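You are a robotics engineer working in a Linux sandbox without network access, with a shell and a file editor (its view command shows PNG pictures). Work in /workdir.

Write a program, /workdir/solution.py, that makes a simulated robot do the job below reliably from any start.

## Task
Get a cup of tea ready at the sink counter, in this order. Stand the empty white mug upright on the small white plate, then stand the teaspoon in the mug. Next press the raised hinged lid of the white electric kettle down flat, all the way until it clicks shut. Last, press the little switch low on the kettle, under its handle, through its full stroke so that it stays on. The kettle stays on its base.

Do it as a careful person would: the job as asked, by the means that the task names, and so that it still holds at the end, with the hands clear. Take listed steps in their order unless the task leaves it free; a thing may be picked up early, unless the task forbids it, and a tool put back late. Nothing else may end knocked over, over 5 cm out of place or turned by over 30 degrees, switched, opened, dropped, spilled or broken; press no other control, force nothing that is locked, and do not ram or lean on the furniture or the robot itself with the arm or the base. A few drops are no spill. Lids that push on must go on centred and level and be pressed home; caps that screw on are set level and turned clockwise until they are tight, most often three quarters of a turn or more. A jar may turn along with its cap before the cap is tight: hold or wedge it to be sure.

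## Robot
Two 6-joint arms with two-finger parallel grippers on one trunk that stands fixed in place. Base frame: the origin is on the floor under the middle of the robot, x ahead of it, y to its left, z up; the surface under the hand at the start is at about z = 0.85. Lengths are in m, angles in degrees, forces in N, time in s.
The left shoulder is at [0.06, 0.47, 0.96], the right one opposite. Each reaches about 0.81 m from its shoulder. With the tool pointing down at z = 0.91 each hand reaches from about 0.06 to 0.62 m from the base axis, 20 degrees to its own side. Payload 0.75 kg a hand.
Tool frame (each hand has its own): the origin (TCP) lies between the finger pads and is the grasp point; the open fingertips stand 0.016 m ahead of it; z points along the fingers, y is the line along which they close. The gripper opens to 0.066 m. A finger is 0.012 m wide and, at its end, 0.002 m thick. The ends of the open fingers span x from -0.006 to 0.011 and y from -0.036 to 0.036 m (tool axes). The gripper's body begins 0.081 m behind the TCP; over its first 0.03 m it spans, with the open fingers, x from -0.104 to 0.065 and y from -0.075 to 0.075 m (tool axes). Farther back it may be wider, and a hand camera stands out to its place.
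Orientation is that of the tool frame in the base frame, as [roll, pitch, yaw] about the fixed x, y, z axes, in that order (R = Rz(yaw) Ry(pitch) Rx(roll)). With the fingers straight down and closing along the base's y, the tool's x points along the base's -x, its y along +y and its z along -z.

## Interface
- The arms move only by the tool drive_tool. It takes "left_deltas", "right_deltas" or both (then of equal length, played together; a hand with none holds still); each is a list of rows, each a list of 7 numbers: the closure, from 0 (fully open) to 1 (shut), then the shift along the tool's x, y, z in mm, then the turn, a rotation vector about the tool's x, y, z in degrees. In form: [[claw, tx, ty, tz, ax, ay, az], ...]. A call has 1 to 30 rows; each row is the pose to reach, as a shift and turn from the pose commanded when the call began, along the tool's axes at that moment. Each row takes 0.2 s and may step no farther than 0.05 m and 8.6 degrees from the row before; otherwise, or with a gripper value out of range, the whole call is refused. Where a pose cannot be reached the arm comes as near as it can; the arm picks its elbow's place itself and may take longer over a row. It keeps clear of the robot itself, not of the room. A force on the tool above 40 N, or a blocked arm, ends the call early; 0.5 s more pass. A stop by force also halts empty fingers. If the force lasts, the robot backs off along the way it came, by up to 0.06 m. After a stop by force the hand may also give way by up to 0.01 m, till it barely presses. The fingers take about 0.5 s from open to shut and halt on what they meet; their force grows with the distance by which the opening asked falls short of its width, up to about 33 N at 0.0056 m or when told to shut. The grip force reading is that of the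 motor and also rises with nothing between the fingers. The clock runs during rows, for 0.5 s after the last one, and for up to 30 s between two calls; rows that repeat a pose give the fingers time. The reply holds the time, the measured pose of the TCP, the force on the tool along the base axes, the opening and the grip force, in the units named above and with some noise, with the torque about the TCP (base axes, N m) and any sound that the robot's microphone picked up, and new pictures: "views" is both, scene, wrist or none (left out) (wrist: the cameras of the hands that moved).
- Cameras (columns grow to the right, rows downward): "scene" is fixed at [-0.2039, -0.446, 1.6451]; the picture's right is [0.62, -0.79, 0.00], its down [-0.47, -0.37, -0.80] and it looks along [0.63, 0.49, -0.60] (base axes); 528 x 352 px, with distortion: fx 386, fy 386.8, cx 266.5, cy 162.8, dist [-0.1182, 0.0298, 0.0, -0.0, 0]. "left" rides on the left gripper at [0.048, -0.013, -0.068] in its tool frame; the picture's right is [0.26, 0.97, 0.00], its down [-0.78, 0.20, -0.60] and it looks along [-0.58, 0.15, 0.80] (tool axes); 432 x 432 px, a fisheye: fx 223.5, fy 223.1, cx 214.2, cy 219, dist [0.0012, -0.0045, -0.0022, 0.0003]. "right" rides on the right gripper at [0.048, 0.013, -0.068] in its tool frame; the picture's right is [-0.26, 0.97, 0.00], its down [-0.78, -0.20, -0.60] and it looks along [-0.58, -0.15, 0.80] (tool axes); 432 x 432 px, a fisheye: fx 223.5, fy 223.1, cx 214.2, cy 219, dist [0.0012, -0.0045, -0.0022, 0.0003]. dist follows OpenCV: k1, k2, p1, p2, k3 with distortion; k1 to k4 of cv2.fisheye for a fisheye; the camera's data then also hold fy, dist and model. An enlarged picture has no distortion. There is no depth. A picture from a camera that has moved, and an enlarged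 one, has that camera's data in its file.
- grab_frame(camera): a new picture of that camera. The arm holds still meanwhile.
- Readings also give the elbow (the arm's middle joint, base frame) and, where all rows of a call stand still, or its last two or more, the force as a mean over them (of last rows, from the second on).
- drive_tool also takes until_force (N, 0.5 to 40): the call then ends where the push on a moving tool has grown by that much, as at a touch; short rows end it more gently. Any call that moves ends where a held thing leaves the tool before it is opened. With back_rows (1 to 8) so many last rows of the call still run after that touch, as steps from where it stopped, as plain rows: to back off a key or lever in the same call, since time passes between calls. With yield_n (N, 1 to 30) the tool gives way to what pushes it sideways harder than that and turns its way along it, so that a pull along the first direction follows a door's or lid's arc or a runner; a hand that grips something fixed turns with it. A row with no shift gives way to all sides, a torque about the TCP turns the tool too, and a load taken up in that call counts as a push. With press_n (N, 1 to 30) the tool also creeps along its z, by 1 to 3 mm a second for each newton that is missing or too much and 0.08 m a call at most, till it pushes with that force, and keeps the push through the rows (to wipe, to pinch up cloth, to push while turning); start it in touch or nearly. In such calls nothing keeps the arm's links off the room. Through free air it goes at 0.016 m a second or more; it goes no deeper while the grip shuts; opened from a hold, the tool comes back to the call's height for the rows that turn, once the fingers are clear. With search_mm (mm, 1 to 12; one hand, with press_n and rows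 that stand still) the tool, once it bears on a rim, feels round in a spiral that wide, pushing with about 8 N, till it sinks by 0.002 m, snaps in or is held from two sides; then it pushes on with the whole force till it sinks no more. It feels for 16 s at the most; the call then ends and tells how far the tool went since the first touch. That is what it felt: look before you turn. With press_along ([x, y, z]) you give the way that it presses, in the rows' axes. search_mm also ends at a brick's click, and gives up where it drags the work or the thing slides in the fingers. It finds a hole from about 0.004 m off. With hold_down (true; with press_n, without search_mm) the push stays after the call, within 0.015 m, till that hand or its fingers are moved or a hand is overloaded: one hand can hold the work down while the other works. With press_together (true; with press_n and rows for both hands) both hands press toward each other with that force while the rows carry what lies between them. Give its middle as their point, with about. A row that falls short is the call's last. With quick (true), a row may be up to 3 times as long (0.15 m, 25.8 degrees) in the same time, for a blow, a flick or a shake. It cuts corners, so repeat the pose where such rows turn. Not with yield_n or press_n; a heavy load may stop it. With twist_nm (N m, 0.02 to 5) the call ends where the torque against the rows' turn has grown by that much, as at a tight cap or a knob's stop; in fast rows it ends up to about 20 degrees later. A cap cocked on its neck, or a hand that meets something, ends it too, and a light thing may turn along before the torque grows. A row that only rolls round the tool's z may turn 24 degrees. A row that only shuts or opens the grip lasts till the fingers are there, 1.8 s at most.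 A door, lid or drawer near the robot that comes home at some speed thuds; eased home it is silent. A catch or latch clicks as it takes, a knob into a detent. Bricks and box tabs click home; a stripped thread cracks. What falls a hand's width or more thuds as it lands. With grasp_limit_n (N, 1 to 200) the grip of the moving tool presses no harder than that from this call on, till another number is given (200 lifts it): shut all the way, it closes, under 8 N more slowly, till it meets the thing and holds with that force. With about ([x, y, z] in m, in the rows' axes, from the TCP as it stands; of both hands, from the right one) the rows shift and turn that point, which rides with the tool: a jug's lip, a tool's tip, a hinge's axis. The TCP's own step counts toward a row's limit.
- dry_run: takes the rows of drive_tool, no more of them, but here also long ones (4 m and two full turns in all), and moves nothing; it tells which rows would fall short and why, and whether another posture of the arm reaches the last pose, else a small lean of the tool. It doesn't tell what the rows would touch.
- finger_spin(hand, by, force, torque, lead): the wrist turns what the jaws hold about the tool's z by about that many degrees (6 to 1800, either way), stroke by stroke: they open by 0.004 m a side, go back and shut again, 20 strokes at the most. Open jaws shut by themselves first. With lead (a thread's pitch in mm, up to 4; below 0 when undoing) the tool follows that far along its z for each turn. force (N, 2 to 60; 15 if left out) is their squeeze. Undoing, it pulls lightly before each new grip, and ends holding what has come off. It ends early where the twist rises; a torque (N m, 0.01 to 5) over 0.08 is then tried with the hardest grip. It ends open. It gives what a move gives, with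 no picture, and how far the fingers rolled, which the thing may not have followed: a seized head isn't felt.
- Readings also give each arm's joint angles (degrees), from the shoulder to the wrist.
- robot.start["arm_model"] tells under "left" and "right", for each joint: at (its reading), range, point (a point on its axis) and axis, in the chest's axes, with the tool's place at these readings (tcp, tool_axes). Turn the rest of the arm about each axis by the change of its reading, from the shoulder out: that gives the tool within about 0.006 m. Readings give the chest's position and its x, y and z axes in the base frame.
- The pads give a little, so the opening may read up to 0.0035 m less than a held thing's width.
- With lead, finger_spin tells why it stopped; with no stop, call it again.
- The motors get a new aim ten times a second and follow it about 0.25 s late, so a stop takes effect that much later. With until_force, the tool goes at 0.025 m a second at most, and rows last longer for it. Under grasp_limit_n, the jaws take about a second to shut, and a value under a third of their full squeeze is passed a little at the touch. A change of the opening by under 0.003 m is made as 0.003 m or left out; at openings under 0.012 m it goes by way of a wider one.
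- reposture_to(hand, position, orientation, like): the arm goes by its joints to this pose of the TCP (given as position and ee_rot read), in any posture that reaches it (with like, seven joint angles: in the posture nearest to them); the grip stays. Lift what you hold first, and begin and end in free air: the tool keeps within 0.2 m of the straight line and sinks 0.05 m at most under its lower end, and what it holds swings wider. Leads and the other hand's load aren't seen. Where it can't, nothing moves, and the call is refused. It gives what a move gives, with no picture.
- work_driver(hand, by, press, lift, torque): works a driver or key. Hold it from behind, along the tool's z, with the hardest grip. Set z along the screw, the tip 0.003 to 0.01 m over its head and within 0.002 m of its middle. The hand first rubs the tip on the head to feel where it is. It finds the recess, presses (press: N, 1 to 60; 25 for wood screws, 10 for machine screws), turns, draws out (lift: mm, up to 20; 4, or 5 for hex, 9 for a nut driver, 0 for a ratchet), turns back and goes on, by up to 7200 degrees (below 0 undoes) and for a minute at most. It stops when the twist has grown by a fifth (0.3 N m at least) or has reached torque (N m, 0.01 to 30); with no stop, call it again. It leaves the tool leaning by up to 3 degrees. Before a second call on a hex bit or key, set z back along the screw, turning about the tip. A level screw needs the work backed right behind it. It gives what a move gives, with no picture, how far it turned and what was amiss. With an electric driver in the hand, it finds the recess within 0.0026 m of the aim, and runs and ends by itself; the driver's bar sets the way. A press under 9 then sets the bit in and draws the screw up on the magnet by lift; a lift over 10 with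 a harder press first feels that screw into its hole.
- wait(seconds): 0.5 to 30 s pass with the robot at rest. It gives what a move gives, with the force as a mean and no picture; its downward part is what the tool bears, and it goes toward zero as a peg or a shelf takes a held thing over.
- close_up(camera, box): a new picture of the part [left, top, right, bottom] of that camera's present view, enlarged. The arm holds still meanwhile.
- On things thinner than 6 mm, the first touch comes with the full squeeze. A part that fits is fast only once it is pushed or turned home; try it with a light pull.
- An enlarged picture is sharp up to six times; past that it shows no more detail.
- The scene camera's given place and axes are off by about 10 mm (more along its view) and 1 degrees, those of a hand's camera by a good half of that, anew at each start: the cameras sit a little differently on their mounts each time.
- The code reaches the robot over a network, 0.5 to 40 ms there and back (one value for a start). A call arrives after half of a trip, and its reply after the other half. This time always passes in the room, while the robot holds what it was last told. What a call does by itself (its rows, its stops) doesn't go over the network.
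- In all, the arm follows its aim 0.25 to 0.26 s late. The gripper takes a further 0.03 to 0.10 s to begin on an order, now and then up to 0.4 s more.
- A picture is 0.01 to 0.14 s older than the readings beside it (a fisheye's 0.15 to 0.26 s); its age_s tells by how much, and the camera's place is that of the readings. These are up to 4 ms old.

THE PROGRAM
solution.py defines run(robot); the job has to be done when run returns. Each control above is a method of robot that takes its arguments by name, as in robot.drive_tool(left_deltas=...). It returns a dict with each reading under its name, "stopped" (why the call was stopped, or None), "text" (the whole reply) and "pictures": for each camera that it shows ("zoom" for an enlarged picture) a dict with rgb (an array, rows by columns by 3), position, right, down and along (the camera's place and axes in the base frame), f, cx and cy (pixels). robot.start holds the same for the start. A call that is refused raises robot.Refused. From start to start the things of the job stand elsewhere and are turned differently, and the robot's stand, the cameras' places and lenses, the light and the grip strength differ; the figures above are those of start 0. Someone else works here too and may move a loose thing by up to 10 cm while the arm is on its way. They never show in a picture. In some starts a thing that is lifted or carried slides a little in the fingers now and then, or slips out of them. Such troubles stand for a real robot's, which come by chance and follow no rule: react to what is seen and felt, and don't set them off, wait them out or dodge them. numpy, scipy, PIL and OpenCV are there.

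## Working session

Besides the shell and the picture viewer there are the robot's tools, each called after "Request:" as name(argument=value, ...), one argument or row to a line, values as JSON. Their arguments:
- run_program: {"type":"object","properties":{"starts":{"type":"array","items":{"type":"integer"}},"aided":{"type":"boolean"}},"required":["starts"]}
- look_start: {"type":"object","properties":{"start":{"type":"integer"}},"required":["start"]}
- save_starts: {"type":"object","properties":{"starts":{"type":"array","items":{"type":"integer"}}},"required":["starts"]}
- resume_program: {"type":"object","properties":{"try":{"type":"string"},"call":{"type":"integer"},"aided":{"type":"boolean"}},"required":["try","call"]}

Start 0 reads:
time: 0.0
left_position: [0.3007, 0.4702, 1.1579]
left_ee_rot: [-179.9, -0.4, -180.0]
left_wrist_force: [0.1, 0.3, 1.1]
left_wrist_torque: [0.03, 0.03, 0.0]
left_gripper_width: 0.066
left_grip_force: 0.0
left_joint angles: [-0.1, -19.2, 0.0, 90.8, 0.1, 108.9, -0.2]
left_elbow: [0.017, 0.4699, 1.2627]
right_position: [0.3007, -0.4701, 1.1585]
right_ee_rot: [179.9, -0.3, 179.8]
right_wrist_force: [0.1, -0.2, -0.2]
right_wrist_torque: [0.0, 0.06, -0.01]
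right_gripper_width: 0.066
right_grip_force: 0.1
right_joint angles: [0.0, -19.2, 0.0, 90.7, 0.1, 108.9, 0.1]
right_elbow: [0.0169, -0.4699, 1.2629]
chest position: [0.0002, -0.0, 0.96]
chest axes: [[1.0, 0.0, 0.0], [0.0, 1.0, 0.0], [0.0, 0.0, 1.0]]
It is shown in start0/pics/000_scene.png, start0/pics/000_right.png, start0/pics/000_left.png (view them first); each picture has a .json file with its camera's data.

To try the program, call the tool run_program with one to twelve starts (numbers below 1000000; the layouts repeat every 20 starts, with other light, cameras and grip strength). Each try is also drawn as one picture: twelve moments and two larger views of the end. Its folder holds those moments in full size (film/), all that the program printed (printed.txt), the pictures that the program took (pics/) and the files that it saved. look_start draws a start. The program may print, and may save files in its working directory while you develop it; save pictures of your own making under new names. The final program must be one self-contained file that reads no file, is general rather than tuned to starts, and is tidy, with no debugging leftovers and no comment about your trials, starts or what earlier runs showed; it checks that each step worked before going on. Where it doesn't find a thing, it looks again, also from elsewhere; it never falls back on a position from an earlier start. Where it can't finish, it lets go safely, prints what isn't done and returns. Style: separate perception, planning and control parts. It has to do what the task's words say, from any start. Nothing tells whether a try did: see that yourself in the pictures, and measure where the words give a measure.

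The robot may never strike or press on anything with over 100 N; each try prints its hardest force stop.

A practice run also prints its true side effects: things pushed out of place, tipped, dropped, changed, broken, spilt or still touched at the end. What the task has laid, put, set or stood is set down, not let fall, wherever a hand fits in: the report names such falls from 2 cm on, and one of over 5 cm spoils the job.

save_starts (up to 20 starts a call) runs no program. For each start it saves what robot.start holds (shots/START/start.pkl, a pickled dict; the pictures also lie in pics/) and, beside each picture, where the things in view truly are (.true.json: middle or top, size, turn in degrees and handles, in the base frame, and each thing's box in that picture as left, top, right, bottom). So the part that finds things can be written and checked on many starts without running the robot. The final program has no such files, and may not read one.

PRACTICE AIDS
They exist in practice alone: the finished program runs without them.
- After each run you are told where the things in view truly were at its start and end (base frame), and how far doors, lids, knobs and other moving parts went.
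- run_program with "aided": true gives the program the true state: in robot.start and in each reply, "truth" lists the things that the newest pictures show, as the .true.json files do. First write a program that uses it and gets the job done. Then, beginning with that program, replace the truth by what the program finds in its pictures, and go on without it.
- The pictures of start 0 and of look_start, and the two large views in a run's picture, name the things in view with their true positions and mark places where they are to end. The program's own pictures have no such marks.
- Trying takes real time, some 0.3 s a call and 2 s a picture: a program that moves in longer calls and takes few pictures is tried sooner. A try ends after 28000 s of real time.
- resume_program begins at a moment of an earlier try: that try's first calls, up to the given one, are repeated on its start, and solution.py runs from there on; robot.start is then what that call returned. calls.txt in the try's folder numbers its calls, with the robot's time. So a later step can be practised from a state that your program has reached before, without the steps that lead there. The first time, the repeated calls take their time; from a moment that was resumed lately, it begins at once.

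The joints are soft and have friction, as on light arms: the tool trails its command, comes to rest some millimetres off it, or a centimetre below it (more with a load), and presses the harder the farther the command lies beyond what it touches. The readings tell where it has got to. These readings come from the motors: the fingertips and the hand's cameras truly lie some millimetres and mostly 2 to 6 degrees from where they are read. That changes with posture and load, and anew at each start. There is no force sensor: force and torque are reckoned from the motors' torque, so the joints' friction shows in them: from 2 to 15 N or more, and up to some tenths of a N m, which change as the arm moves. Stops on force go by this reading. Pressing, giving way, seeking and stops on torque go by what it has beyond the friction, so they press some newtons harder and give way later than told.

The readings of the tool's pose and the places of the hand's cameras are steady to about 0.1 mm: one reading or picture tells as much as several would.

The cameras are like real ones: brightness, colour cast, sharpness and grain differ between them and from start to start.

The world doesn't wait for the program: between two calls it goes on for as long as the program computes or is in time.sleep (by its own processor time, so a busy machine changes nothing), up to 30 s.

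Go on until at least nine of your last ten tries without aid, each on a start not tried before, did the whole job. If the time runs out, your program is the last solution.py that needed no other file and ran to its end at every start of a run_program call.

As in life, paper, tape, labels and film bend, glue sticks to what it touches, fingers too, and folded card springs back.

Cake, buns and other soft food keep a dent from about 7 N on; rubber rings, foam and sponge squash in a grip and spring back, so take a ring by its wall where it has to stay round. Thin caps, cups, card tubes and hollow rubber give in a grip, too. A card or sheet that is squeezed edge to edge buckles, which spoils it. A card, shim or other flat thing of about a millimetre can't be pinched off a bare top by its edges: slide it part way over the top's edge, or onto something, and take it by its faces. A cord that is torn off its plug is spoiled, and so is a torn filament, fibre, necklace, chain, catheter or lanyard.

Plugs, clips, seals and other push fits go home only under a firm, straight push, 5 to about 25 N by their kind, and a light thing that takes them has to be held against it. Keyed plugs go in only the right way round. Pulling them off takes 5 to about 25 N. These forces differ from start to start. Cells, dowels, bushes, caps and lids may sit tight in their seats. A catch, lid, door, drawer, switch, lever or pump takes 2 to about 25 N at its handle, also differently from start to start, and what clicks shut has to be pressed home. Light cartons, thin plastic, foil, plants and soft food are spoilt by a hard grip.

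```bash
cd /workdir; ls -laR . | head -50; nproc; free -g; python3 -c "import cv2, scipy, numpy; print(cv2.__version__, scipy.__version__, numpy.__version__)"; pip list 2>/dev/null
```

```text
.:
total 16
drwxr-xr-x  4 agent agent 4096 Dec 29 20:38 .
drwxr-xr-x 22 root  root  4096 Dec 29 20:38 ..
drwxr-xr-x  2 agent agent 4096 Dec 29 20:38 pics
drwxr-xr-x  3 agent agent 4096 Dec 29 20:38 start0

./pics:
total 8
drwxr-xr-x 2 agent agent 4096 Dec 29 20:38 .
drwxr-xr-x 4 agent agent 4096 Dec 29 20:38 ..

./start0:
total 12
drwxr-xr-x 3 agent agent 4096 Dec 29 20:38 .
drwxr-xr-x 4 agent agent 4096 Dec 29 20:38 ..
drwxr-xr-x 2 agent agent 4096 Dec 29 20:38 pics

./start0/pics:
total 964
drwxr-xr-x 2 agent agent   4096 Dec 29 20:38 .
drwxr-xr-x 3 agent agent   4096 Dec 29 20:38 ..
-rw-r--r-- 1 agent agent    275 Jan  1  1970 000_left.json
-rw-r--r-- 1 agent agent 268766 Jan  1  1970 000_left.png
-rw-r--r-- 1 agent agent    277 Jan  1  1970 000_right.json
-rw-r--r-- 1 agent agent 324446 Jan  1  1970 000_right.png
-rw-r--r-- 1 agent agent    271 Jan  1  1970 000_scene.json
-rw-r--r-- 1 agent agent 365298 Jan  1  1970 000_scene.png
2
               total        used        free      shared  buff/cache   available
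Mem:               3           0           3           0           0           3
Swap:              0           0           0
4.12.0 1.16.1 2.3.5
```

View /workdir/start0/pics/000_scene.png

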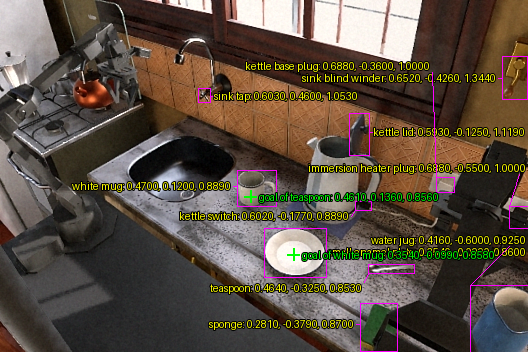

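View /workdir/start0/pics/000_right.png

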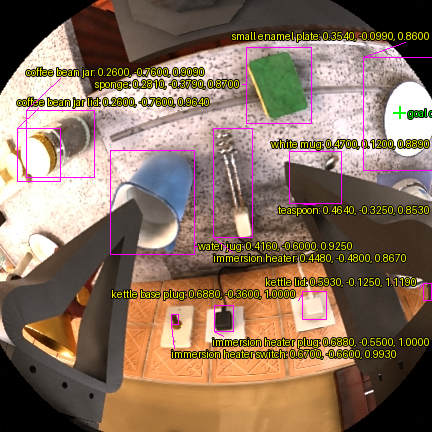

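View /workdir/start0/pics/000_left.png

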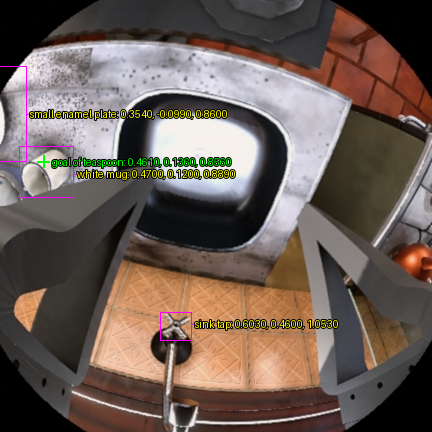

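Request:
save_starts(
  starts=[0,1,2,3,4,5,6,7,8,9,10,11,12,13,14,15,16,17,18,19],
)

```text
shots/0: start.pkl, pics/000_scene.true.json, pics/000_right.true.json, pics/000_left.true.json
shots/1: start.pkl, pics/000_scene.true.json, pics/000_right.true.json, pics/000_left.true.json
shots/2: start.pkl, pics/000_scene.true.json, pics/000_right.true.json, pics/000_left.true.json
shots/3: start.pkl, pics/000_scene.true.json, pics/000_right.true.json, pics/000_left.true.json
shots/4: start.pkl, pics/000_scene.true.json, pics/000_right.true.json, pics/000_left.true.json
shots/5: start.pkl, pics/000_scene.true.json, pics/000_right.true.json, pics/000_left.true.json
shots/6: start.pkl, pics/000_scene.true.json, pics/000_right.true.json, pics/000_left.true.json
shots/7: start.pkl, pics/000_scene.true.json, pics/000_right.true.json, pics/000_left.true.json
shots/8: start.pkl, pics/000_scene.true.json, pics/000_right.true.json, pics/000_left.true.json
shots/9: start.pkl, pics/000_scene.true.json, pics/000_right.true.json, pics/000_left.true.json
shots/10: start.pkl, pics/000_scene.true.json, pics/000_right.true.json, pics/000_left.true.json
shots/11: start.pkl, pics/000_scene.true.json, pics/000_right.true.json, pics/000_left.true.json
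shots/12: start.pkl, pics/000_scene.true.json, pics/000_right.true.json, pics/000_left.true.json
shots/13: start.pkl, pics/000_scene.true.json, pics/000_right.true.json, pics/000_left.true.json
shots/14: start.pkl, pics/000_scene.true.json, pics/000_right.true.json, pics/000_left.true.json
shots/15: start.pkl, pics/000_scene.true.json, pics/000_right.true.json, pics/000_left.true.json
shots/16: start.pkl, pics/000_scene.true.json, pics/000_right.true.json, pics/000_left.true.json
shots/17: start.pkl, pics/000_scene.true.json, pics/000_right.true.json, pics/000_left.true.json
shots/18: start.pkl, pics/000_scene.true.json, pics/000_right.true.json, pics/000_left.true.json
shots/19: start.pkl, pics/000_scene.true.json, pics/000_right.true.json, pics/000_left.true.json
```

```bash
cd /workdir; cat start0/pics/*.json; ls -R shots | head -30
```

```text
{"position": [0.2541, 0.4582, 1.2255], "right": [-0.2564, 0.9665, 0.0006], "down": [0.7804, 0.2066, 0.5902], "along": [0.5704, 0.1518, -0.8072], "f": 223.5, "cx": 214.2, "cy": 219.0, "fy": 223.1, "dist": [0.0012, -0.0045, -0.0022, 0.0003], "model": "fisheye", "age_s": 0.233}{"position": [0.2526, -0.4572, 1.226], "right": [0.2581, 0.9661, -0.0009], "down": [0.7795, -0.2077, 0.5909], "along": [0.5707, -0.1532, -0.8067], "f": 223.5, "cx": 214.2, "cy": 219.0, "fy": 223.1, "dist": [0.0012, -0.0045, -0.0022, 0.0003], "model": "fisheye", "age_s": 0.187}{"position": [-0.2039, -0.446, 1.6451], "right": [0.6158, -0.7879, 0.0], "down": [-0.473, -0.3697, -0.7997], "along": [0.6301, 0.4925, -0.6003], "f": 386.0, "cx": 266.5, "cy": 162.8, "fy": 386.8, "dist": [-0.1182, 0.0298, 0.0, -0.0, 0], "model": "radial", "age_s": 0.042}shots:
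0
1
10
11
12
13
14
15
16
17
18
19
2
3
4
5
6
7
8
9

shots/0:
pics
start.pkl

shots/0/pics:
000_left.json
000_left.png
000_left.true.json
```

```bash
cd /workdir; python3 -c "
import pickle, json
d=pickle.load(open('shots/0/start.pkl','rb'))
for k,v in d.items():
    if k=='pictures':
        for c,p in v.items(): print(c,{a:(b if a!='rgb' else b.shape) for a,b in p.items()})
    else: print(k,':',v)
"; cat shots/0/pics/000_scene.true.json; echo; cat shots/0/pics/000_right.true.json
```

```text
stopped : None
text : time: 0.0
left_position: [0.3007, 0.4702, 1.1579]
left_ee_rot: [-179.9, -0.4, -180.0]
left_wrist_force: [0.1, 0.3, 1.1]
left_wrist_torque: [0.03, 0.03, 0.0]
left_gripper_width: 0.066
left_grip_force: 0.0
left_joint angles: [-0.1, -19.2, 0.0, 90.8, 0.1, 108.9, -0.2]
left_elbow: [0.017, 0.4699, 1.2627]
right_position: [0.3007, -0.4701, 1.1585]
right_ee_rot: [179.9, -0.3, 179.8]
right_wrist_force: [0.1, -0.2, -0.2]
right_wrist_torque: [0.0, 0.06, -0.01]
right_gripper_width: 0.066
right_grip_force: 0.1
right_joint angles: [0.0, -19.2, 0.0, 90.7, 0.1, 108.9, 0.1]
right_elbow: [0.0169, -0.4699, 1.2629]
chest position: [0.0002, -0.0, 0.96]
chest axes: [[1.0, 0.0, 0.0], [0.0, 1.0, 0.0], [0.0, 0.0, 1.0]]
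time : 0.0
left_position : [0.3007, 0.4702, 1.1579]
left_ee_rot : [-179.9, -0.4, -180.0]
left_wrist_force : [0.1, 0.3, 1.1]
left_wrist_torque : [0.03, 0.03, 0.0]
left_gripper_width : 0.066
left_grip_force : 0.0
left_joint angles : [-0.1, -19.2, 0.0, 90.8, 0.1, 108.9, -0.2]
left_elbow : [0.017, 0.4699, 1.2627]
right_position : [0.3007, -0.4701, 1.1585]
right_ee_rot : [179.9, -0.3, 179.8]
right_wrist_force : [0.1, -0.2, -0.2]
right_wrist_torque : [0.0, 0.06, -0.01]
right_gripper_width : 0.066
right_grip_force : 0.1
right_joint angles : [0.0, -19.2, 0.0, 90.7, 0.1, 108.9, 0.1]
right_elbow : [0.0169, -0.4699, 1.2629]
chest position : [0.0002, -0.0, 0.96]
chest axes : [[1.0, 0.0, 0.0], [0.0, 1.0, 0.0], [0.0, 0.0, 1.0]]
scene {'position': array([-0.2039, -0.446 ,  1.6451]), 'right': array([ 0.6158, -0.7879,  0.    ]), 'down': array([-0.473 , -0.3697, -0.7997]), 'along': array([ 0.6301,  0.4925, -0.6003]), 'f': 386.0, 'cx': 266.5, 'cy': 162.8, 'fy': 386.8, 'dist': array([-0.1182,  0.0298,  0.    , -0.    ,  0.    ]), 'model': 'radial', 'age_s': 0.042, 'rgb': (352, 528, 3)}
right {'position': array([ 0.2526, -0.4572,  1.226 ]), 'right': array([ 2.581e-01,  9.661e-01, -9.000e-04]), 'down': array([ 0.7795, -0.2077,  0.5909]), 'along': array([ 0.5707, -0.1532, -0.8067]), 'f': 223.5, 'cx': 214.2, 'cy': 219.0, 'fy': 223.1, 'dist': array([ 0.0012, -0.0045, -0.0022,  0.0003]), 'model': 'fisheye', 'age_s': 0.187, 'rgb': (432, 432, 3)}
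left {'position': array([0.2541, 0.4582, 1.2255]), 'right': array([-2.564e-01,  9.665e-01,  6.000e-04]), 'down': array([0.7804, 0.2066, 0.5902]), 'along': array([ 0.5704,  0.1518, -0.8072]), 'f': 223.5, 'cx': 214.2, 'cy': 219.0, 'fy': 223.1, 'dist': array([ 0.0012, -0.0045, -0.0022,  0.0003]), 'model': 'fisheye', 'age_s': 0.233, 'rgb': (432, 432, 3)}
arm_model : {'left': {'at': [-0.14, -19.22, 0.0, 90.8, 0.11, 108.85, -0.19], 'range': [[-175.0, 175.0], [-104.0, 70.0], [0.0, 0.0], [2.0, 178.0], [-175.0, 175.0], [-105.0, 126.0], [-175.0, 175.0]], 'point': [[0.06, 0.47, -0.048], [0.06, 0.47, 0.0], [0.06, 0.47, 0.0], [0.0175, 0.4699, 0.3029], [0.2072, 0.4704, 0.3661], [0.3021, 0.4706, 0.3977], [0.3013, 0.4704, 0.2929]], 'axis': [[0.0, 0.0, -1.0], [-0.0024, 1.0, 0.0], [0.0, 0.0, 0.0], [-0.0024, 1.0, 0.0], [-0.9488, -0.0023, -0.316], [-0.0018, 1.0, -0.0018], [0.0075, 0.0018, 1.0]], 'slides': [False, False, False, False, False, False, False], 'tcp': [0.3007, 0.4702, 0.1979], 'tool_axes': [[-1.0, 0.0007, 0.0067], [0.0006, 1.0, -0.0018], [-0.0067, -0.0018, -1.0]]}, 'right': {'at': [-0.02, -19.22, 0.0, 90.68, 0.06, 108.92, 0.12], 'range': [[-175.0, 175.0], [-104.0, 70.0], [0.0, 0.0], [2.0, 178.0], [-175.0, 175.0], [-105.0, 126.0], [-175.0, 175.0]], 'point': [[0.06, -0.47, -0.0481], [0.06, -0.47, 0.0], [0.06, -0.47, 0.0], [0.0175, -0.47, 0.3029], [0.2071, -0.4701, 0.3665], [0.3019, -0.4701, 0.3982], [0.3012, -0.47, 0.2935]], 'axis': [[0.0, 0.0, 1.0], [0.0004, 1.0, 0.0], [0.0, 0.0, 0.0], [0.0004, 1.0, 0.0], [0.9481, -0.0003, 0.3178], [0.0001, 1.0, 0.0009], [-0.0067, 0.0009, -1.0]], 'slides': [False, False, False, False, False, False, False], 'tcp': [0.3007, -0.4699, 0.1985], 'tool_axes': [[-1.0, 0.0029, 0.0059], [0.0029, 1.0, 0.0009], [-0.0059, 0.0009, -1.0]]}}
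{"time_s": 0.0, "things": [{"name": "white mug", "centre": [0.47, 0.12, 0.889], "size": [0.117, 0.078, 0.078], "yaw": -60.0, "tilt": 0, "foot_top_z": [0.85, 0.928], "handles": [[0.496, 0.075, 0.894]], "box": [237, 170, 276, 206]}, {"name": "small enamel plate", "centre": [0.354, -0.099, 0.86], "size": [0.16, 0.16, 0.019], "yaw": -104.0, "tilt": 0, "foot_top_z": [0.85, 0.869], "box": [264, 228, 326, 277]}, {"name": "teaspoon", "centre": [0.464, -0.325, 0.853], "size": [0.125, 0.023, 0.007], "yaw": 132.0, "tilt": 0, "foot_top_z": [0.85, 0.857], "box": [368, 264, 414, 273]}, {"name": "grounds mug", "top": [0.461, 0.136, 0.856], "size": [0.053, 0.053], "yaw": -60.0}, {"name": "kettle lid", "centre": [0.593, -0.125, 1.119], "handles": [[0.596, -0.145, 1.139]], "moves": "turns", "axis": [0.98, 0.18, 0.0], "pivot": [0.594, -0.132, 1.065], "now": 82.0, "shut_open": [0.0, 82.0], "box": [349, 113, 369, 155]}, {"name": "kettle switch", "centre": [0.602, -0.177, 0.889], "handles": [[0.603, -0.182, 0.893]], "moves": "turns", "axis": [0.98, 0.18, 0.0], "pivot": [0.595, -0.138, 0.889], "now": 0.0, "shut_open": [0.0, 14.0], "box": [355, 201, 371, 210]}, {"name": "water jug", "centre": [0.416, -0.6, 0.925], "size": [0.155, 0.097, 0.151], "yaw": 0.0, "tilt": 0, "foot_top_z": [0.85, 1.001], "handles": [[0.486, -0.6, 0.935]], "box": [470, 285, 548, 357]}, {"name": "sponge", "centre": [0.281, -0.379, 0.87], "corners": [[0.322, -0.343, 0.861], [0.231, -0.357, 0.878], [0.24, -0.416, 0.879], [0.331, -0.402, 0.862]], "top_z": 0.89, "box": [360, 303, 397, 351]}, {"name": "sink tap", "centre": [0.603, 0.46, 1.053], "handles": [[0.6, 0.46, 1.053]], "moves": "turns", "axis": [-1.0, 0.0, 0.0], "pivot": [0.62, 0.46, 1.053], "now": 0.0, "shut_open": [0.0, 120.0], "box": [198, 88, 210, 102]}, {"name": "immersion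 heater", "centre": [0.448, -0.48, 0.867], "size": [0.223, 0.033, 0.034], "yaw": 180.0, "tilt": 0, "foot_top_z": [0.85, 0.884], "handles": [[0.53, -0.48, 0.865]]}, {"name": "coffee bean jar lid", "centre": [0.26, -0.76, 0.964], "size": [0.072, 0.071, 0.015], "yaw": -90.0, "tilt": 0, "foot_top_z": [0.956, 0.971]}, {"name": "coffee bean jar", "centre": [0.26, -0.76, 0.909], "size": [0.084, 0.084, 0.118], "yaw": -90.0, "tilt": 0, "foot_top_z": [0.85, 0.968]}, {"name": "sink blind winder", "centre": [0.652, -0.426, 1.344], "handles": [[0.629, -0.425, 1.32]], "moves": "turns", "axis": [1.0, 0.0, 0.0], "pivot": [0.676, -0.425, 1.37], "now": 0.0, "shut_open": [0.0, 1440.0], "box": [502, 56, 527, 99]}, {"name": "immersion heater plug", "centre": [0.688, -0.55, 1.0], "size": [0.036, 0.04, 0.043], "yaw": -90.0, "tilt": 90, "foot_top_z": [0.98, 1.02], "box": [509, 206, 529, 228]}, {"name": "kettle base plug", "centre": [0.688, -0.36, 1.0], "size": [0.036, 0.04, 0.043], "yaw": -90.0, "tilt": 90, "foot_top_z": [0.98, 1.02], "box": [436, 177, 454, 192]}, {"name": "immersion heater switch", "centre": [0.67, -0.66, 0.993], "handles": [[0.663, -0.66, 0.99]], "moves": "turns", "axis": [0.0, 1.0, 0.0], "pivot": [0.683, -0.66, 1.0], "now": -0.0, "shut_open": [0.0, 55.0]}]}
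{"time_s": 0.0, "things": [{"name": "white mug", "centre": [0.47, 0.12, 0.889], "size": [0.117, 0.078, 0.078], "yaw": -60.0, "tilt": 0, "foot_top_z": [0.85, 0.928], "handles": [[0.496, 0.075, 0.894]], "box": [442, 139, 464, 186]}, {"name": "small enamel plate", "centre": [0.354, -0.099, 0.86], "size": [0.16, 0.16, 0.019], "yaw": -104.0, "tilt": 0, "foot_top_z": [0.85, 0.869], "box": [363, 57, 448, 170]}, {"name": "teaspoon", "centre": [0.464, -0.325, 0.853], "size": [0.125, 0.023, 0.007], "yaw": 132.0, "tilt": 0, "foot_top_z": [0.85, 0.857], "box": [289, 151, 341, 203]}, {"name": "grounds mug", "top": [0.461, 0.136, 0.856], "size": [0.053, 0.053], "yaw": -60.0}, {"name": "kettle lid", "centre": [0.593, -0.125, 1.119], "handles": [[0.596, -0.145, 1.139]], "moves": "turns", "axis": [0.98, 0.18, 0.0], "pivot": [0.594, -0.132, 1.065], "now": 82.0, "shut_open": [0.0, 82.0], "box": [423, 283, 431, 300]}, {"name": "kettle switch", "centre": [0.602, -0.177, 0.889], "handles": [[0.603, -0.182, 0.893]], "moves": "turns", "axis": [0.98, 0.18, 0.0], "pivot": [0.595, -0.138, 0.889], "now": 0.0, "shut_open": [0.0, 14.0]}, {"name": "water jug", "centre": [0.416, -0.6, 0.925], "size": [0.155, 0.097, 0.151], "yaw": 0.0, "tilt": 0, "foot_top_z": [0.85, 1.001], "handles": [[0.486, -0.6, 0.935]], "box": [110, 150, 194, 254]}, {"name": "sponge", "centre": [0.281, -0.379, 0.87], "corners": [[0.322, -0.343, 0.861], [0.231, -0.357, 0.878], [0.24, -0.416, 0.879], [0.331, -0.402, 0.862]], "top_z": 0.89, "box": [246, 47, 311, 123]}, {"name": "sink tap", "centre": [0.603, 0.46, 1.053], "handles": [[0.6, 0.46, 1.053]], "moves": "turns", "axis": [-1.0, 0.0, 0.0], "pivot": [0.62, 0.46, 1.053], "now": 0.0, "shut_open": [0.0, 120.0]}, {"name": "immersion heater", "centre": [0.448, -0.48, 0.867], "size":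 [0.223, 0.033, 0.034], "yaw": 180.0, "tilt": 0, "foot_top_z": [0.85, 0.884], "handles": [[0.53, -0.48, 0.865]], "box": [213, 128, 252, 237]}, {"name": "coffee bean jar lid", "centre": [0.26, -0.76, 0.964], "size": [0.072, 0.071, 0.015], "yaw": -90.0, "tilt": 0, "foot_top_z": [0.956, 0.971], "box": [17, 128, 60, 181]}, {"name": "coffee bean jar", "centre": [0.26, -0.76, 0.909], "size": [0.084, 0.084, 0.118], "yaw": -90.0, "tilt": 0, "foot_top_z": [0.85, 0.968], "box": [26, 110, 94, 177]}, {"name": "sink blind winder", "centre": [0.652, -0.426, 1.344], "handles": [[0.629, -0.425, 1.32]], "moves": "turns", "axis": [1.0, 0.0, 0.0], "pivot": [0.676, -0.425, 1.37], "now": 0.0, "shut_open": [0.0, 1440.0]}, {"name": "immersion heater plug", "centre": [0.688, -0.55, 1.0], "size": [0.036, 0.04, 0.043], "yaw": -90.0, "tilt": 90, "foot_top_z": [0.98, 1.02], "box": [214, 305, 233, 331]}, {"name": "kettle base plug", "centre": [0.688, -0.36, 1.0], "size": [0.036, 0.04, 0.043], "yaw": -90.0, "tilt": 90, "foot_top_z": [0.98, 1.02], "box": [302, 291, 326, 319]}, {"name": "immersion heater switch", "centre": [0.67, -0.66, 0.993], "handles": [[0.663, -0.66, 0.99]], "moves": "turns", "axis": [0.0, 1.0, 0.0], "pivot": [0.683, -0.66, 1.0], "now": -0.0, "shut_open": [0.0, 55.0], "box": [171, 314, 178, 324]}]}
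```

```bash
cd /workdir; mkdir -p dev view; python3 -c "
import cv2, numpy as np
for k in range(0,20,4):
    ims=[cv2.resize(cv2.imread(f'shots/{i}/pics/000_scene.png'),None,fx=1.5,fy=1.5,interpolation=cv2.INTER_CUBIC) for i in range(k,k+4)]
    for i,im in enumerate(ims): cv2.putText(im,str(k+i),(10,30),0,1,(0,255,0),2)
    cv2.imwrite(f'view/s{k}.png',np.vstack([np.hstack(ims[:2]),np.hstack(ims[2:])]))
"
```

```text
(no output)
```

View /workdir/view/s0.png

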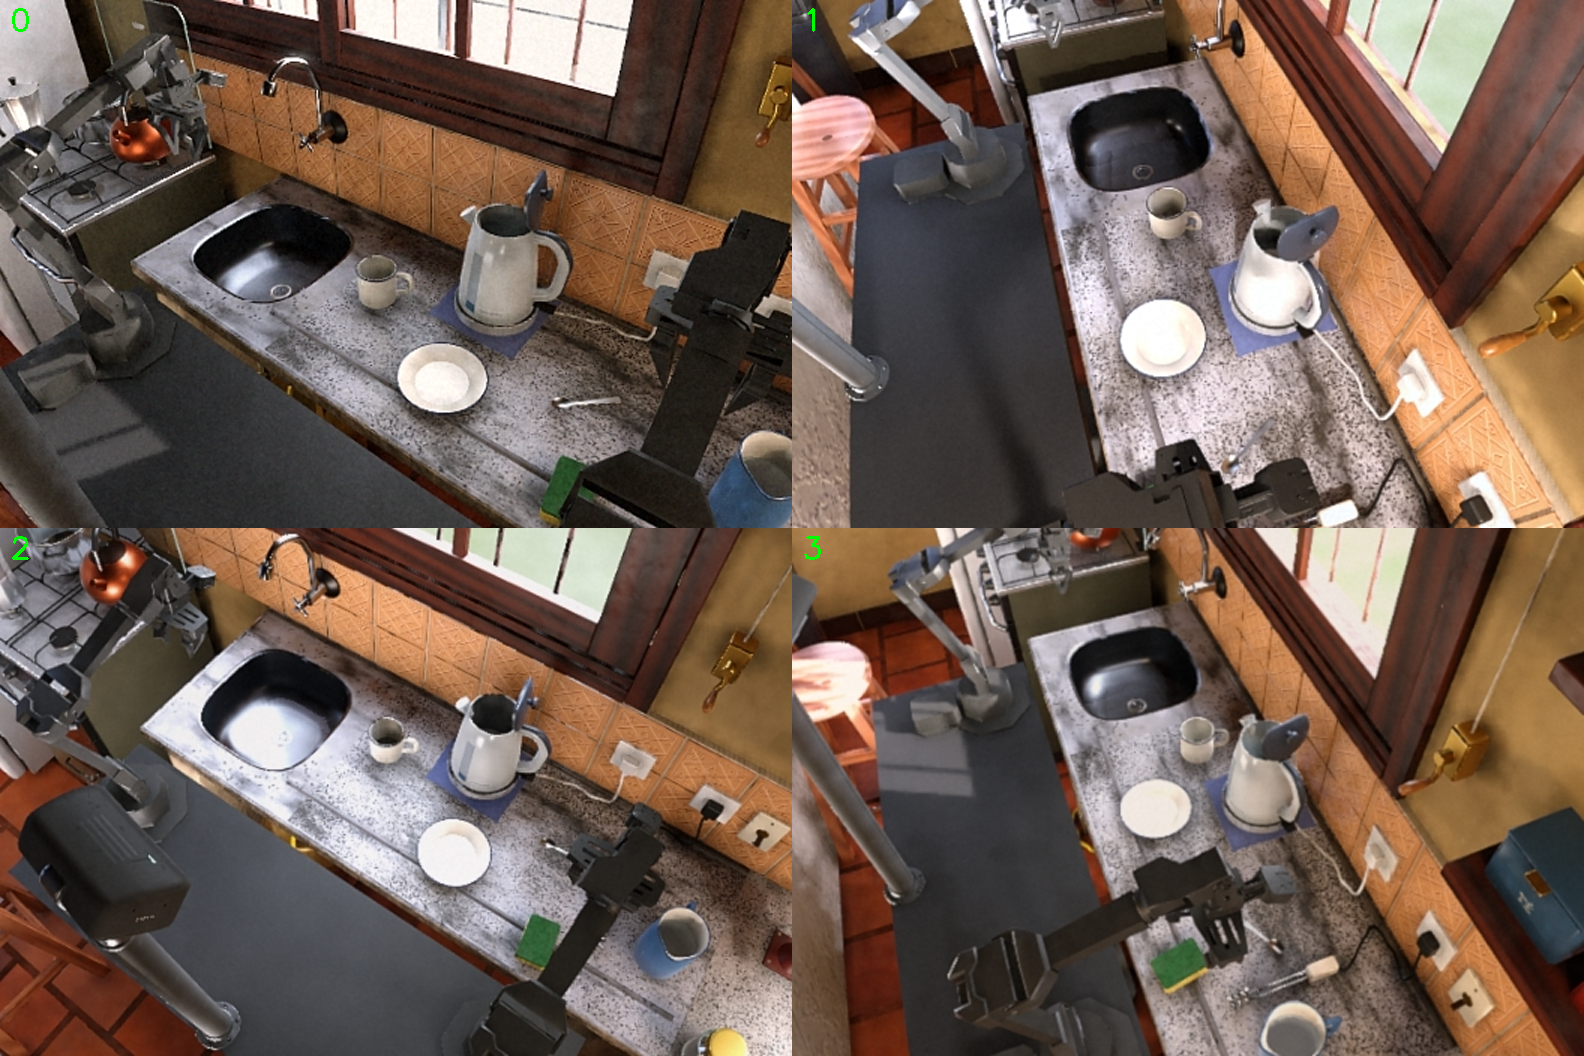

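View /workdir/view/s4.png

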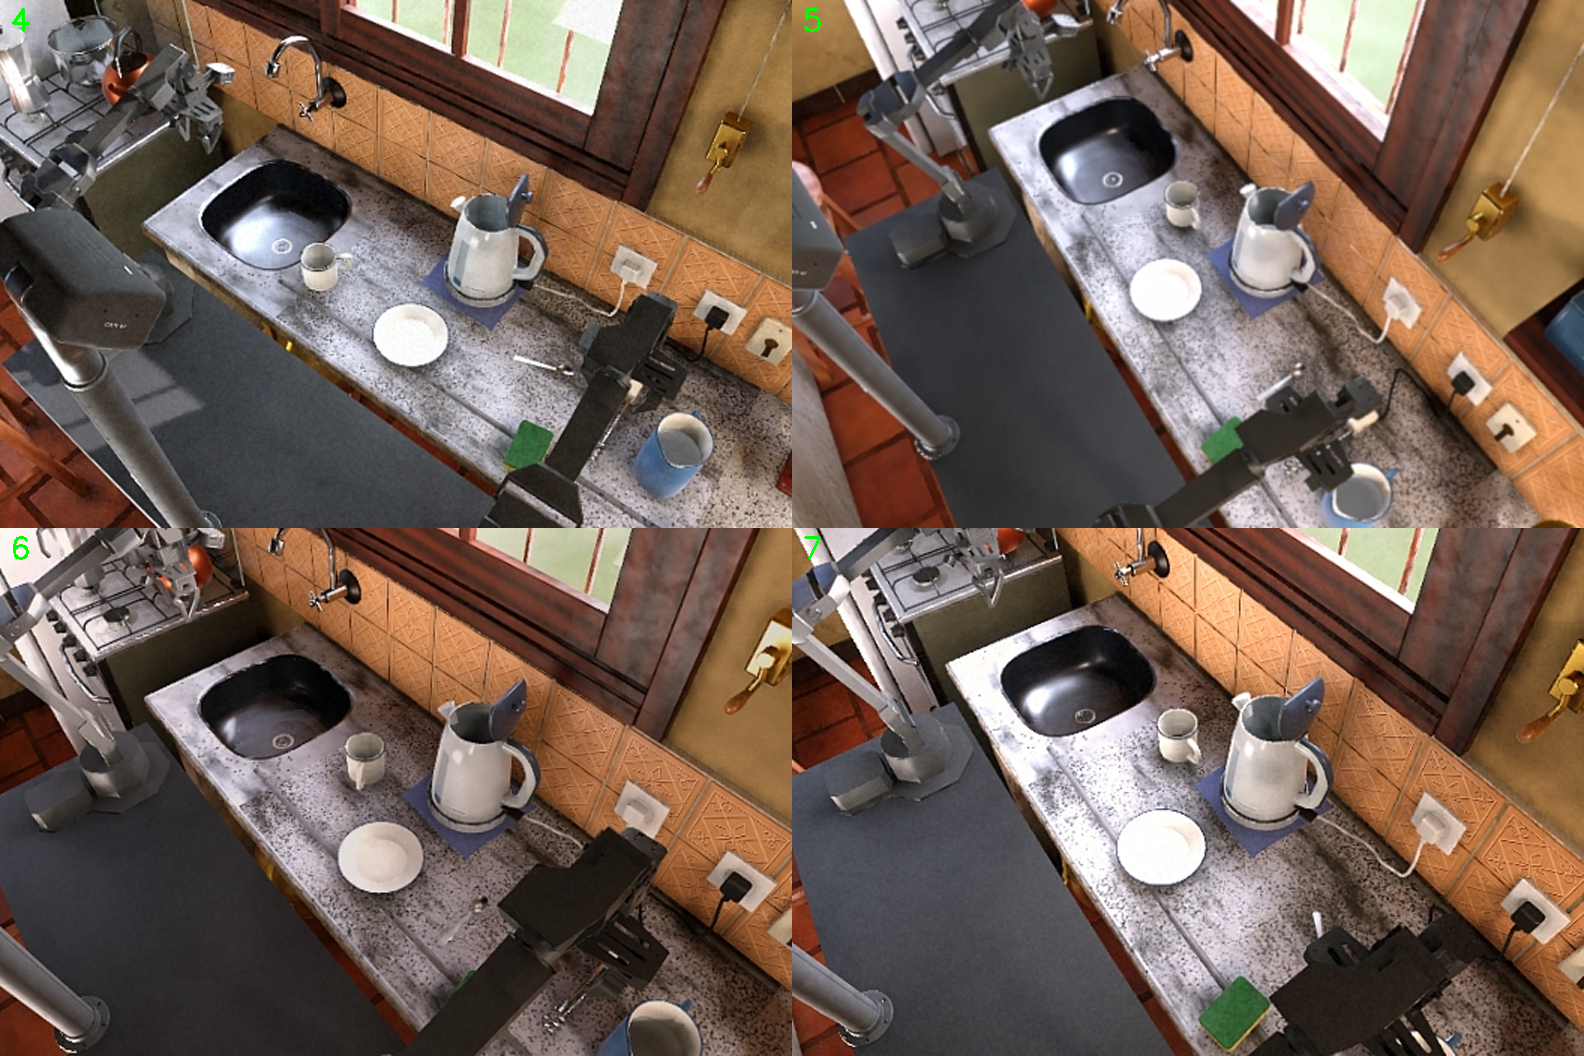

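```bash
cd /workdir; python3 -c "
import pickle, json, numpy as np
for i in range(20):
    t={}
    for c in ('scene','left','right'):
        for x in json.load(open(f'shots/{i}/pics/000_{c}.true.json'))['things']: t[x['name']]=x
    d=pickle.load(open(f'shots/{i}/start.pkl','rb'))
    m=t['white mug'];p=t['small enamel plate'];s=t['teaspoon'];l=t['kettle lid'];w=t['kettle switch']
    print(i,'mug',m['centre'],m['size'],m['yaw'],'plate',p['centre'],p['size'][0],'spoon',s['centre'],s['yaw'],s['size'])
    print('    lid piv',l['pivot'],'ax',round(np.degrees(np.arctan2(l['axis'][1],l['axis'][0]))),l['now'],'sw',w['handles'],'sponge',t['sponge']['centre'],'jug',t['water jug']['centre'],'heat',t['immersion heater']['centre'],'tap',t['sink tap']['centre'],t['sink tap']['axis'], 'cam',d['pictures']['scene']['position'], len(t))
"
```

```text
0 mug [0.47, 0.12, 0.889] [0.117, 0.078, 0.078] -60.0 plate [0.354, -0.099, 0.86] 0.16 spoon [0.464, -0.325, 0.853] 132.0 [0.125, 0.023, 0.007]
    lid piv [0.594, -0.132, 1.065] ax 10 82.0 sw [[0.603, -0.182, 0.893]] sponge [0.281, -0.379, 0.87] jug [0.416, -0.6, 0.925] heat [0.448, -0.48, 0.867] tap [0.603, 0.46, 1.053] [-1.0, 0.0, 0.0] cam [-0.2039 -0.446   1.6451] 16
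1 mug [0.454, 0.143, 0.889] [0.117, 0.078, 0.078] -40.0 plate [0.355, -0.099, 0.86] 0.16 spoon [0.437, -0.33, 0.853] -152.0 [0.125, 0.023, 0.007]
    lid piv [0.594, -0.132, 1.065] ax 10 82.0 sw [[0.603, -0.182, 0.893]] sponge [0.281, -0.379, 0.87] jug [0.416, -0.6, 0.925] heat [0.448, -0.48, 0.867] tap [0.603, 0.46, 1.053] [-1.0, 0.0, 0.0] cam [ 0.2716 -0.555   1.8379] 16
2 mug [0.502, 0.073, 0.889] [0.117, 0.078, 0.078] -69.0 plate [0.355, -0.184, 0.859] 0.16 spoon [0.499, -0.387, 0.853] 96.0 [0.125, 0.023, 0.007]
    lid piv [0.594, -0.182, 1.065] ax 10 82.0 sw [[0.603, -0.232, 0.893]] sponge [0.281, -0.429, 0.87] jug [0.416, -0.65, 0.925] heat [0.448, -0.53, 0.867] tap [0.603, 0.41, 1.053] [-1.0, 0.0, 0.0] cam [-0.2268 -0.4101  2.191 ] 15
3 mug [0.522, 0.111, 0.889] [0.117, 0.078, 0.078] -12.0 plate [0.356, -0.017, 0.859] 0.16 spoon [0.449, -0.365, 0.853] -61.0 [0.125, 0.023, 0.007]
    lid piv [0.594, -0.132, 1.065] ax 10 82.0 sw [[0.603, -0.182, 0.893]] sponge [0.281, -0.379, 0.87] jug [0.416, -0.6, 0.925] heat [0.448, -0.48, 0.867] tap [0.603, 0.46, 1.053] [-1.0, 0.0, 0.0] cam [ 0.1408 -0.8324  2.0646] 16
4 mug [0.371, 0.198, 0.889] [0.117, 0.078, 0.078] -38.0 plate [0.353, -0.049, 0.86] 0.16 spoon [0.468, -0.306, 0.853] -71.0 [0.125, 0.023, 0.007]
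    lid piv [0.594, -0.132, 1.065] ax 10 82.0 sw [[0.603, -0.182, 0.893]] sponge [0.281, -0.379, 0.87] jug [0.416, -0.6, 0.925] heat [0.448, -0.48, 0.867] tap [0.603, 0.46, 1.053] [-1.0, 0.0, 0.0] cam [-0.2965 -0.5052  2.0735] 16
5 mug [0.5, 0.181, 0.889] [0.117, 0.078, 0.078] -91.0 plate [0.355, 0.035, 0.859] 0.16 spoon [0.445, -0.275, 0.853] 3.0 [0.125, 0.023, 0.007]
    lid piv [0.594, -0.082, 1.065] ax 10 82.0 sw [[0.603, -0.132, 0.893]] sponge [0.281, -0.329, 0.87] jug [0.416, -0.55, 0.925] heat [0.448, -0.43, 0.867] tap [0.603, 0.51, 1.053] [-1.0, 0.0, 0.0] cam [ 0.029  -0.6379  2.147 ] 16
6 mug [0.458, 0.108, 0.889] [0.117, 0.078, 0.078] -139.0 plate [0.354, -0.073, 0.86] 0.16 spoon [0.382, -0.262, 0.853] 5.0 [0.125, 0.023, 0.007]
    lid piv [0.594, -0.132, 1.065] ax 10 82.0 sw [[0.603, -0.182, 0.893]] sponge [0.281, -0.379, 0.87] jug [0.416, -0.6, 0.925] heat [0.448, -0.48, 0.867] tap [0.603, 0.46, 1.053] [-1.0, 0.0, 0.0] cam [-0.0024 -0.5403  1.7519] 16
7 mug [0.514, 0.148, 0.889] [0.117, 0.078, 0.078] -90.0 plate [0.352, -0.018, 0.861] 0.16 spoon [0.466, -0.323, 0.853] -122.0 [0.125, 0.023, 0.007]
    lid piv [0.594, -0.082, 1.065] ax 10 82.0 sw [[0.603, -0.132, 0.893]] sponge [0.281, -0.329, 0.87] jug [0.416, -0.55, 0.925] heat [0.448, -0.43, 0.867] tap [0.603, 0.51, 1.053] [-1.0, 0.0, 0.0] cam [ 0.0806 -0.525   1.7995] 16
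8 mug [0.546, 0.112, 0.889] [0.117, 0.078, 0.078] -163.0 plate [0.357, -0.065, 0.859] 0.16 spoon [0.476, -0.234, 0.853] -32.0 [0.125, 0.023, 0.007]
    lid piv [0.594, -0.132, 1.065] ax 10 82.0 sw [[0.603, -0.182, 0.893]] sponge [0.281, -0.379, 0.87] jug [0.416, -0.6, 0.925] heat [0.448, -0.48, 0.867] tap [0.603, 0.46, 1.053] [-1.0, 0.0, 0.0] cam [ 0.0415 -0.5126  1.7861] 15
9 mug [0.44, 0.177, 0.889] [0.117, 0.078, 0.078] 167.0 plate [0.355, 0.026, 0.859] 0.16 spoon [0.487, -0.328, 0.853] 77.0 [0.125, 0.023, 0.007]
    lid piv [0.594, -0.132, 1.065] ax 10 82.0 sw [[0.603, -0.182, 0.893]] sponge [0.281, -0.379, 0.87] jug [0.416, -0.6, 0.925] heat [0.448, -0.48, 0.867] tap [0.603, 0.46, 1.053] [-1.0, 0.0, 0.0] cam [ 0.1796 -0.5193  1.8455] 16
10 mug [0.529, 0.204, 0.889] [0.117, 0.078, 0.078] 22.0 plate [0.354, -0.145, 0.859] 0.16 spoon [0.493, -0.265, 0.853] -158.0 [0.125, 0.023, 0.007]
    lid piv [0.594, -0.132, 1.065] ax 10 82.0 sw [[0.603, -0.182, 0.893]] sponge [0.281, -0.379, 0.87] jug [0.416, -0.6, 0.925] heat [0.448, -0.48, 0.867] tap [0.603, 0.46, 1.053] [-1.0, 0.0, 0.0] cam [-0.2126 -0.4772  1.5946] 16
11 mug [0.538, 0.177, 0.889] [0.117, 0.078, 0.078] -44.0 plate [0.364, -0.107, 0.859] 0.16 spoon [0.444, -0.351, 0.853] 104.0 [0.125, 0.023, 0.007]
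    lid piv [0.594, -0.132, 1.065] ax 10 82.0 sw [[0.603, -0.182, 0.893]] sponge [0.281, -0.379, 0.87] jug [0.416, -0.6, 0.925] heat [0.448, -0.48, 0.867] tap [0.603, 0.46, 1.053] [-1.0, 0.0, 0.0] cam [-0.3066 -0.9338  2.3206] 15
12 mug [0.529, 0.162, 0.889] [0.117, 0.078, 0.078] -13.0 plate [0.353, -0.096, 0.86] 0.16 spoon [0.397, -0.375, 0.853] 102.0 [0.125, 0.023, 0.007]
    lid piv [0.594, -0.182, 1.065] ax 10 82.0 sw [[0.603, -0.232, 0.893]] sponge [0.281, -0.429, 0.87] jug [0.416, -0.65, 0.925] heat [0.448, -0.53, 0.867] tap [0.603, 0.41, 1.053] [-1.0, 0.0, 0.0] cam [-0.2087 -0.5061  1.6672] 15
13 mug [0.342, 0.23, 0.889] [0.117, 0.078, 0.078] -79.0 plate [0.354, -0.002, 0.859] 0.16 spoon [0.414, -0.3, 0.853] 40.0 [0.125, 0.023, 0.007]
    lid piv [0.594, -0.082, 1.065] ax 10 82.0 sw [[0.603, -0.132, 0.893]] sponge [0.281, -0.329, 0.87] jug [0.416, -0.55, 0.925] heat [0.448, -0.43, 0.867] tap [0.603, 0.51, 1.053] [-1.0, 0.0, 0.0] cam [-0.0744 -0.6418  1.6099] 16
14 mug [0.483, 0.272, 0.889] [0.117, 0.078, 0.078] -14.0 plate [0.348, -0.089, 0.862] 0.16 spoon [0.442, -0.297, 0.853] 46.0 [0.125, 0.023, 0.007]
    lid piv [0.594, -0.082, 1.065] ax 10 82.0 sw [[0.603, -0.132, 0.893]] sponge [0.281, -0.329, 0.87] jug [0.416, -0.55, 0.925] heat [0.448, -0.43, 0.867] tap [0.603, 0.51, 1.053] [-1.0, 0.0, 0.0] cam [ 0.1523 -0.4893  1.8576] 16
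15 mug [0.367, 0.111, 0.889] [0.117, 0.078, 0.078] -65.0 plate [0.352, -0.174, 0.861] 0.16 spoon [0.501, -0.316, 0.853] 138.0 [0.125, 0.023, 0.007]
    lid piv [0.594, -0.132, 1.065] ax 10 82.0 sw [[0.603, -0.182, 0.893]] sponge [0.281, -0.379, 0.87] jug [0.416, -0.6, 0.925] heat [0.448, -0.48, 0.867] tap [0.603, 0.46, 1.053] [-1.0, 0.0, 0.0] cam [ 0.1234 -0.5173  1.8299] 16
16 mug [0.42, 0.252, 0.889] [0.117, 0.078, 0.078] -23.0 plate [0.357, -0.027, 0.859] 0.16 spoon [0.411, -0.251, 0.853] 12.0 [0.125, 0.023, 0.007]
    lid piv [0.594, -0.082, 1.065] ax 10 82.0 sw [[0.603, -0.132, 0.893]] sponge [0.281, -0.329, 0.87] jug [0.416, -0.55, 0.925] heat [0.448, -0.43, 0.867] tap [0.603, 0.51, 1.053] [-1.0, 0.0, 0.0] cam [-0.0042 -0.5112  1.769 ] 16
17 mug [0.486, 0.175, 0.889] [0.117, 0.078, 0.078] -150.0 plate [0.351, -0.144, 0.862] 0.16 spoon [0.499, -0.246, 0.853] 120.0 [0.125, 0.023, 0.007]
    lid piv [0.594, -0.132, 1.065] ax 10 82.0 sw [[0.603, -0.182, 0.893]] sponge [0.281, -0.379, 0.87] jug [0.416, -0.6, 0.925] heat [0.448, -0.48, 0.867] tap [0.603, 0.46, 1.053] [-1.0, 0.0, 0.0] cam [ 0.3096 -0.6704  1.7383] 16
18 mug [0.446, 0.224, 0.889] [0.117, 0.078, 0.078] 44.0 plate [0.356, 0.02, 0.859] 0.16 spoon [0.44, -0.311, 0.853] -97.0 [0.125, 0.023, 0.007]
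    lid piv [0.594, -0.132, 1.065] ax 10 82.0 sw [[0.603, -0.182, 0.893]] sponge [0.281, -0.379, 0.87] jug [0.416, -0.6, 0.925] heat [0.448, -0.48, 0.867] tap [0.603, 0.46, 1.053] [-1.0, 0.0, 0.0] cam [ 0.2501 -0.5684  1.8251] 16
19 mug [0.561, 0.077, 0.889] [0.117, 0.078, 0.078] 98.0 plate [0.36, -0.179, 0.859] 0.16 spoon [0.389, -0.342, 0.853] -23.0 [0.125, 0.023, 0.007]
    lid piv [0.594, -0.182, 1.065] ax 10 82.0 sw [[0.603, -0.232, 0.893]] sponge [0.281, -0.429, 0.87] jug [0.416, -0.65, 0.925] heat [0.448, -0.53, 0.867] tap [0.603, 0.41, 1.053] [-1.0, 0.0, 0.0] cam [-0.1511 -0.4486  1.7103] 14
```

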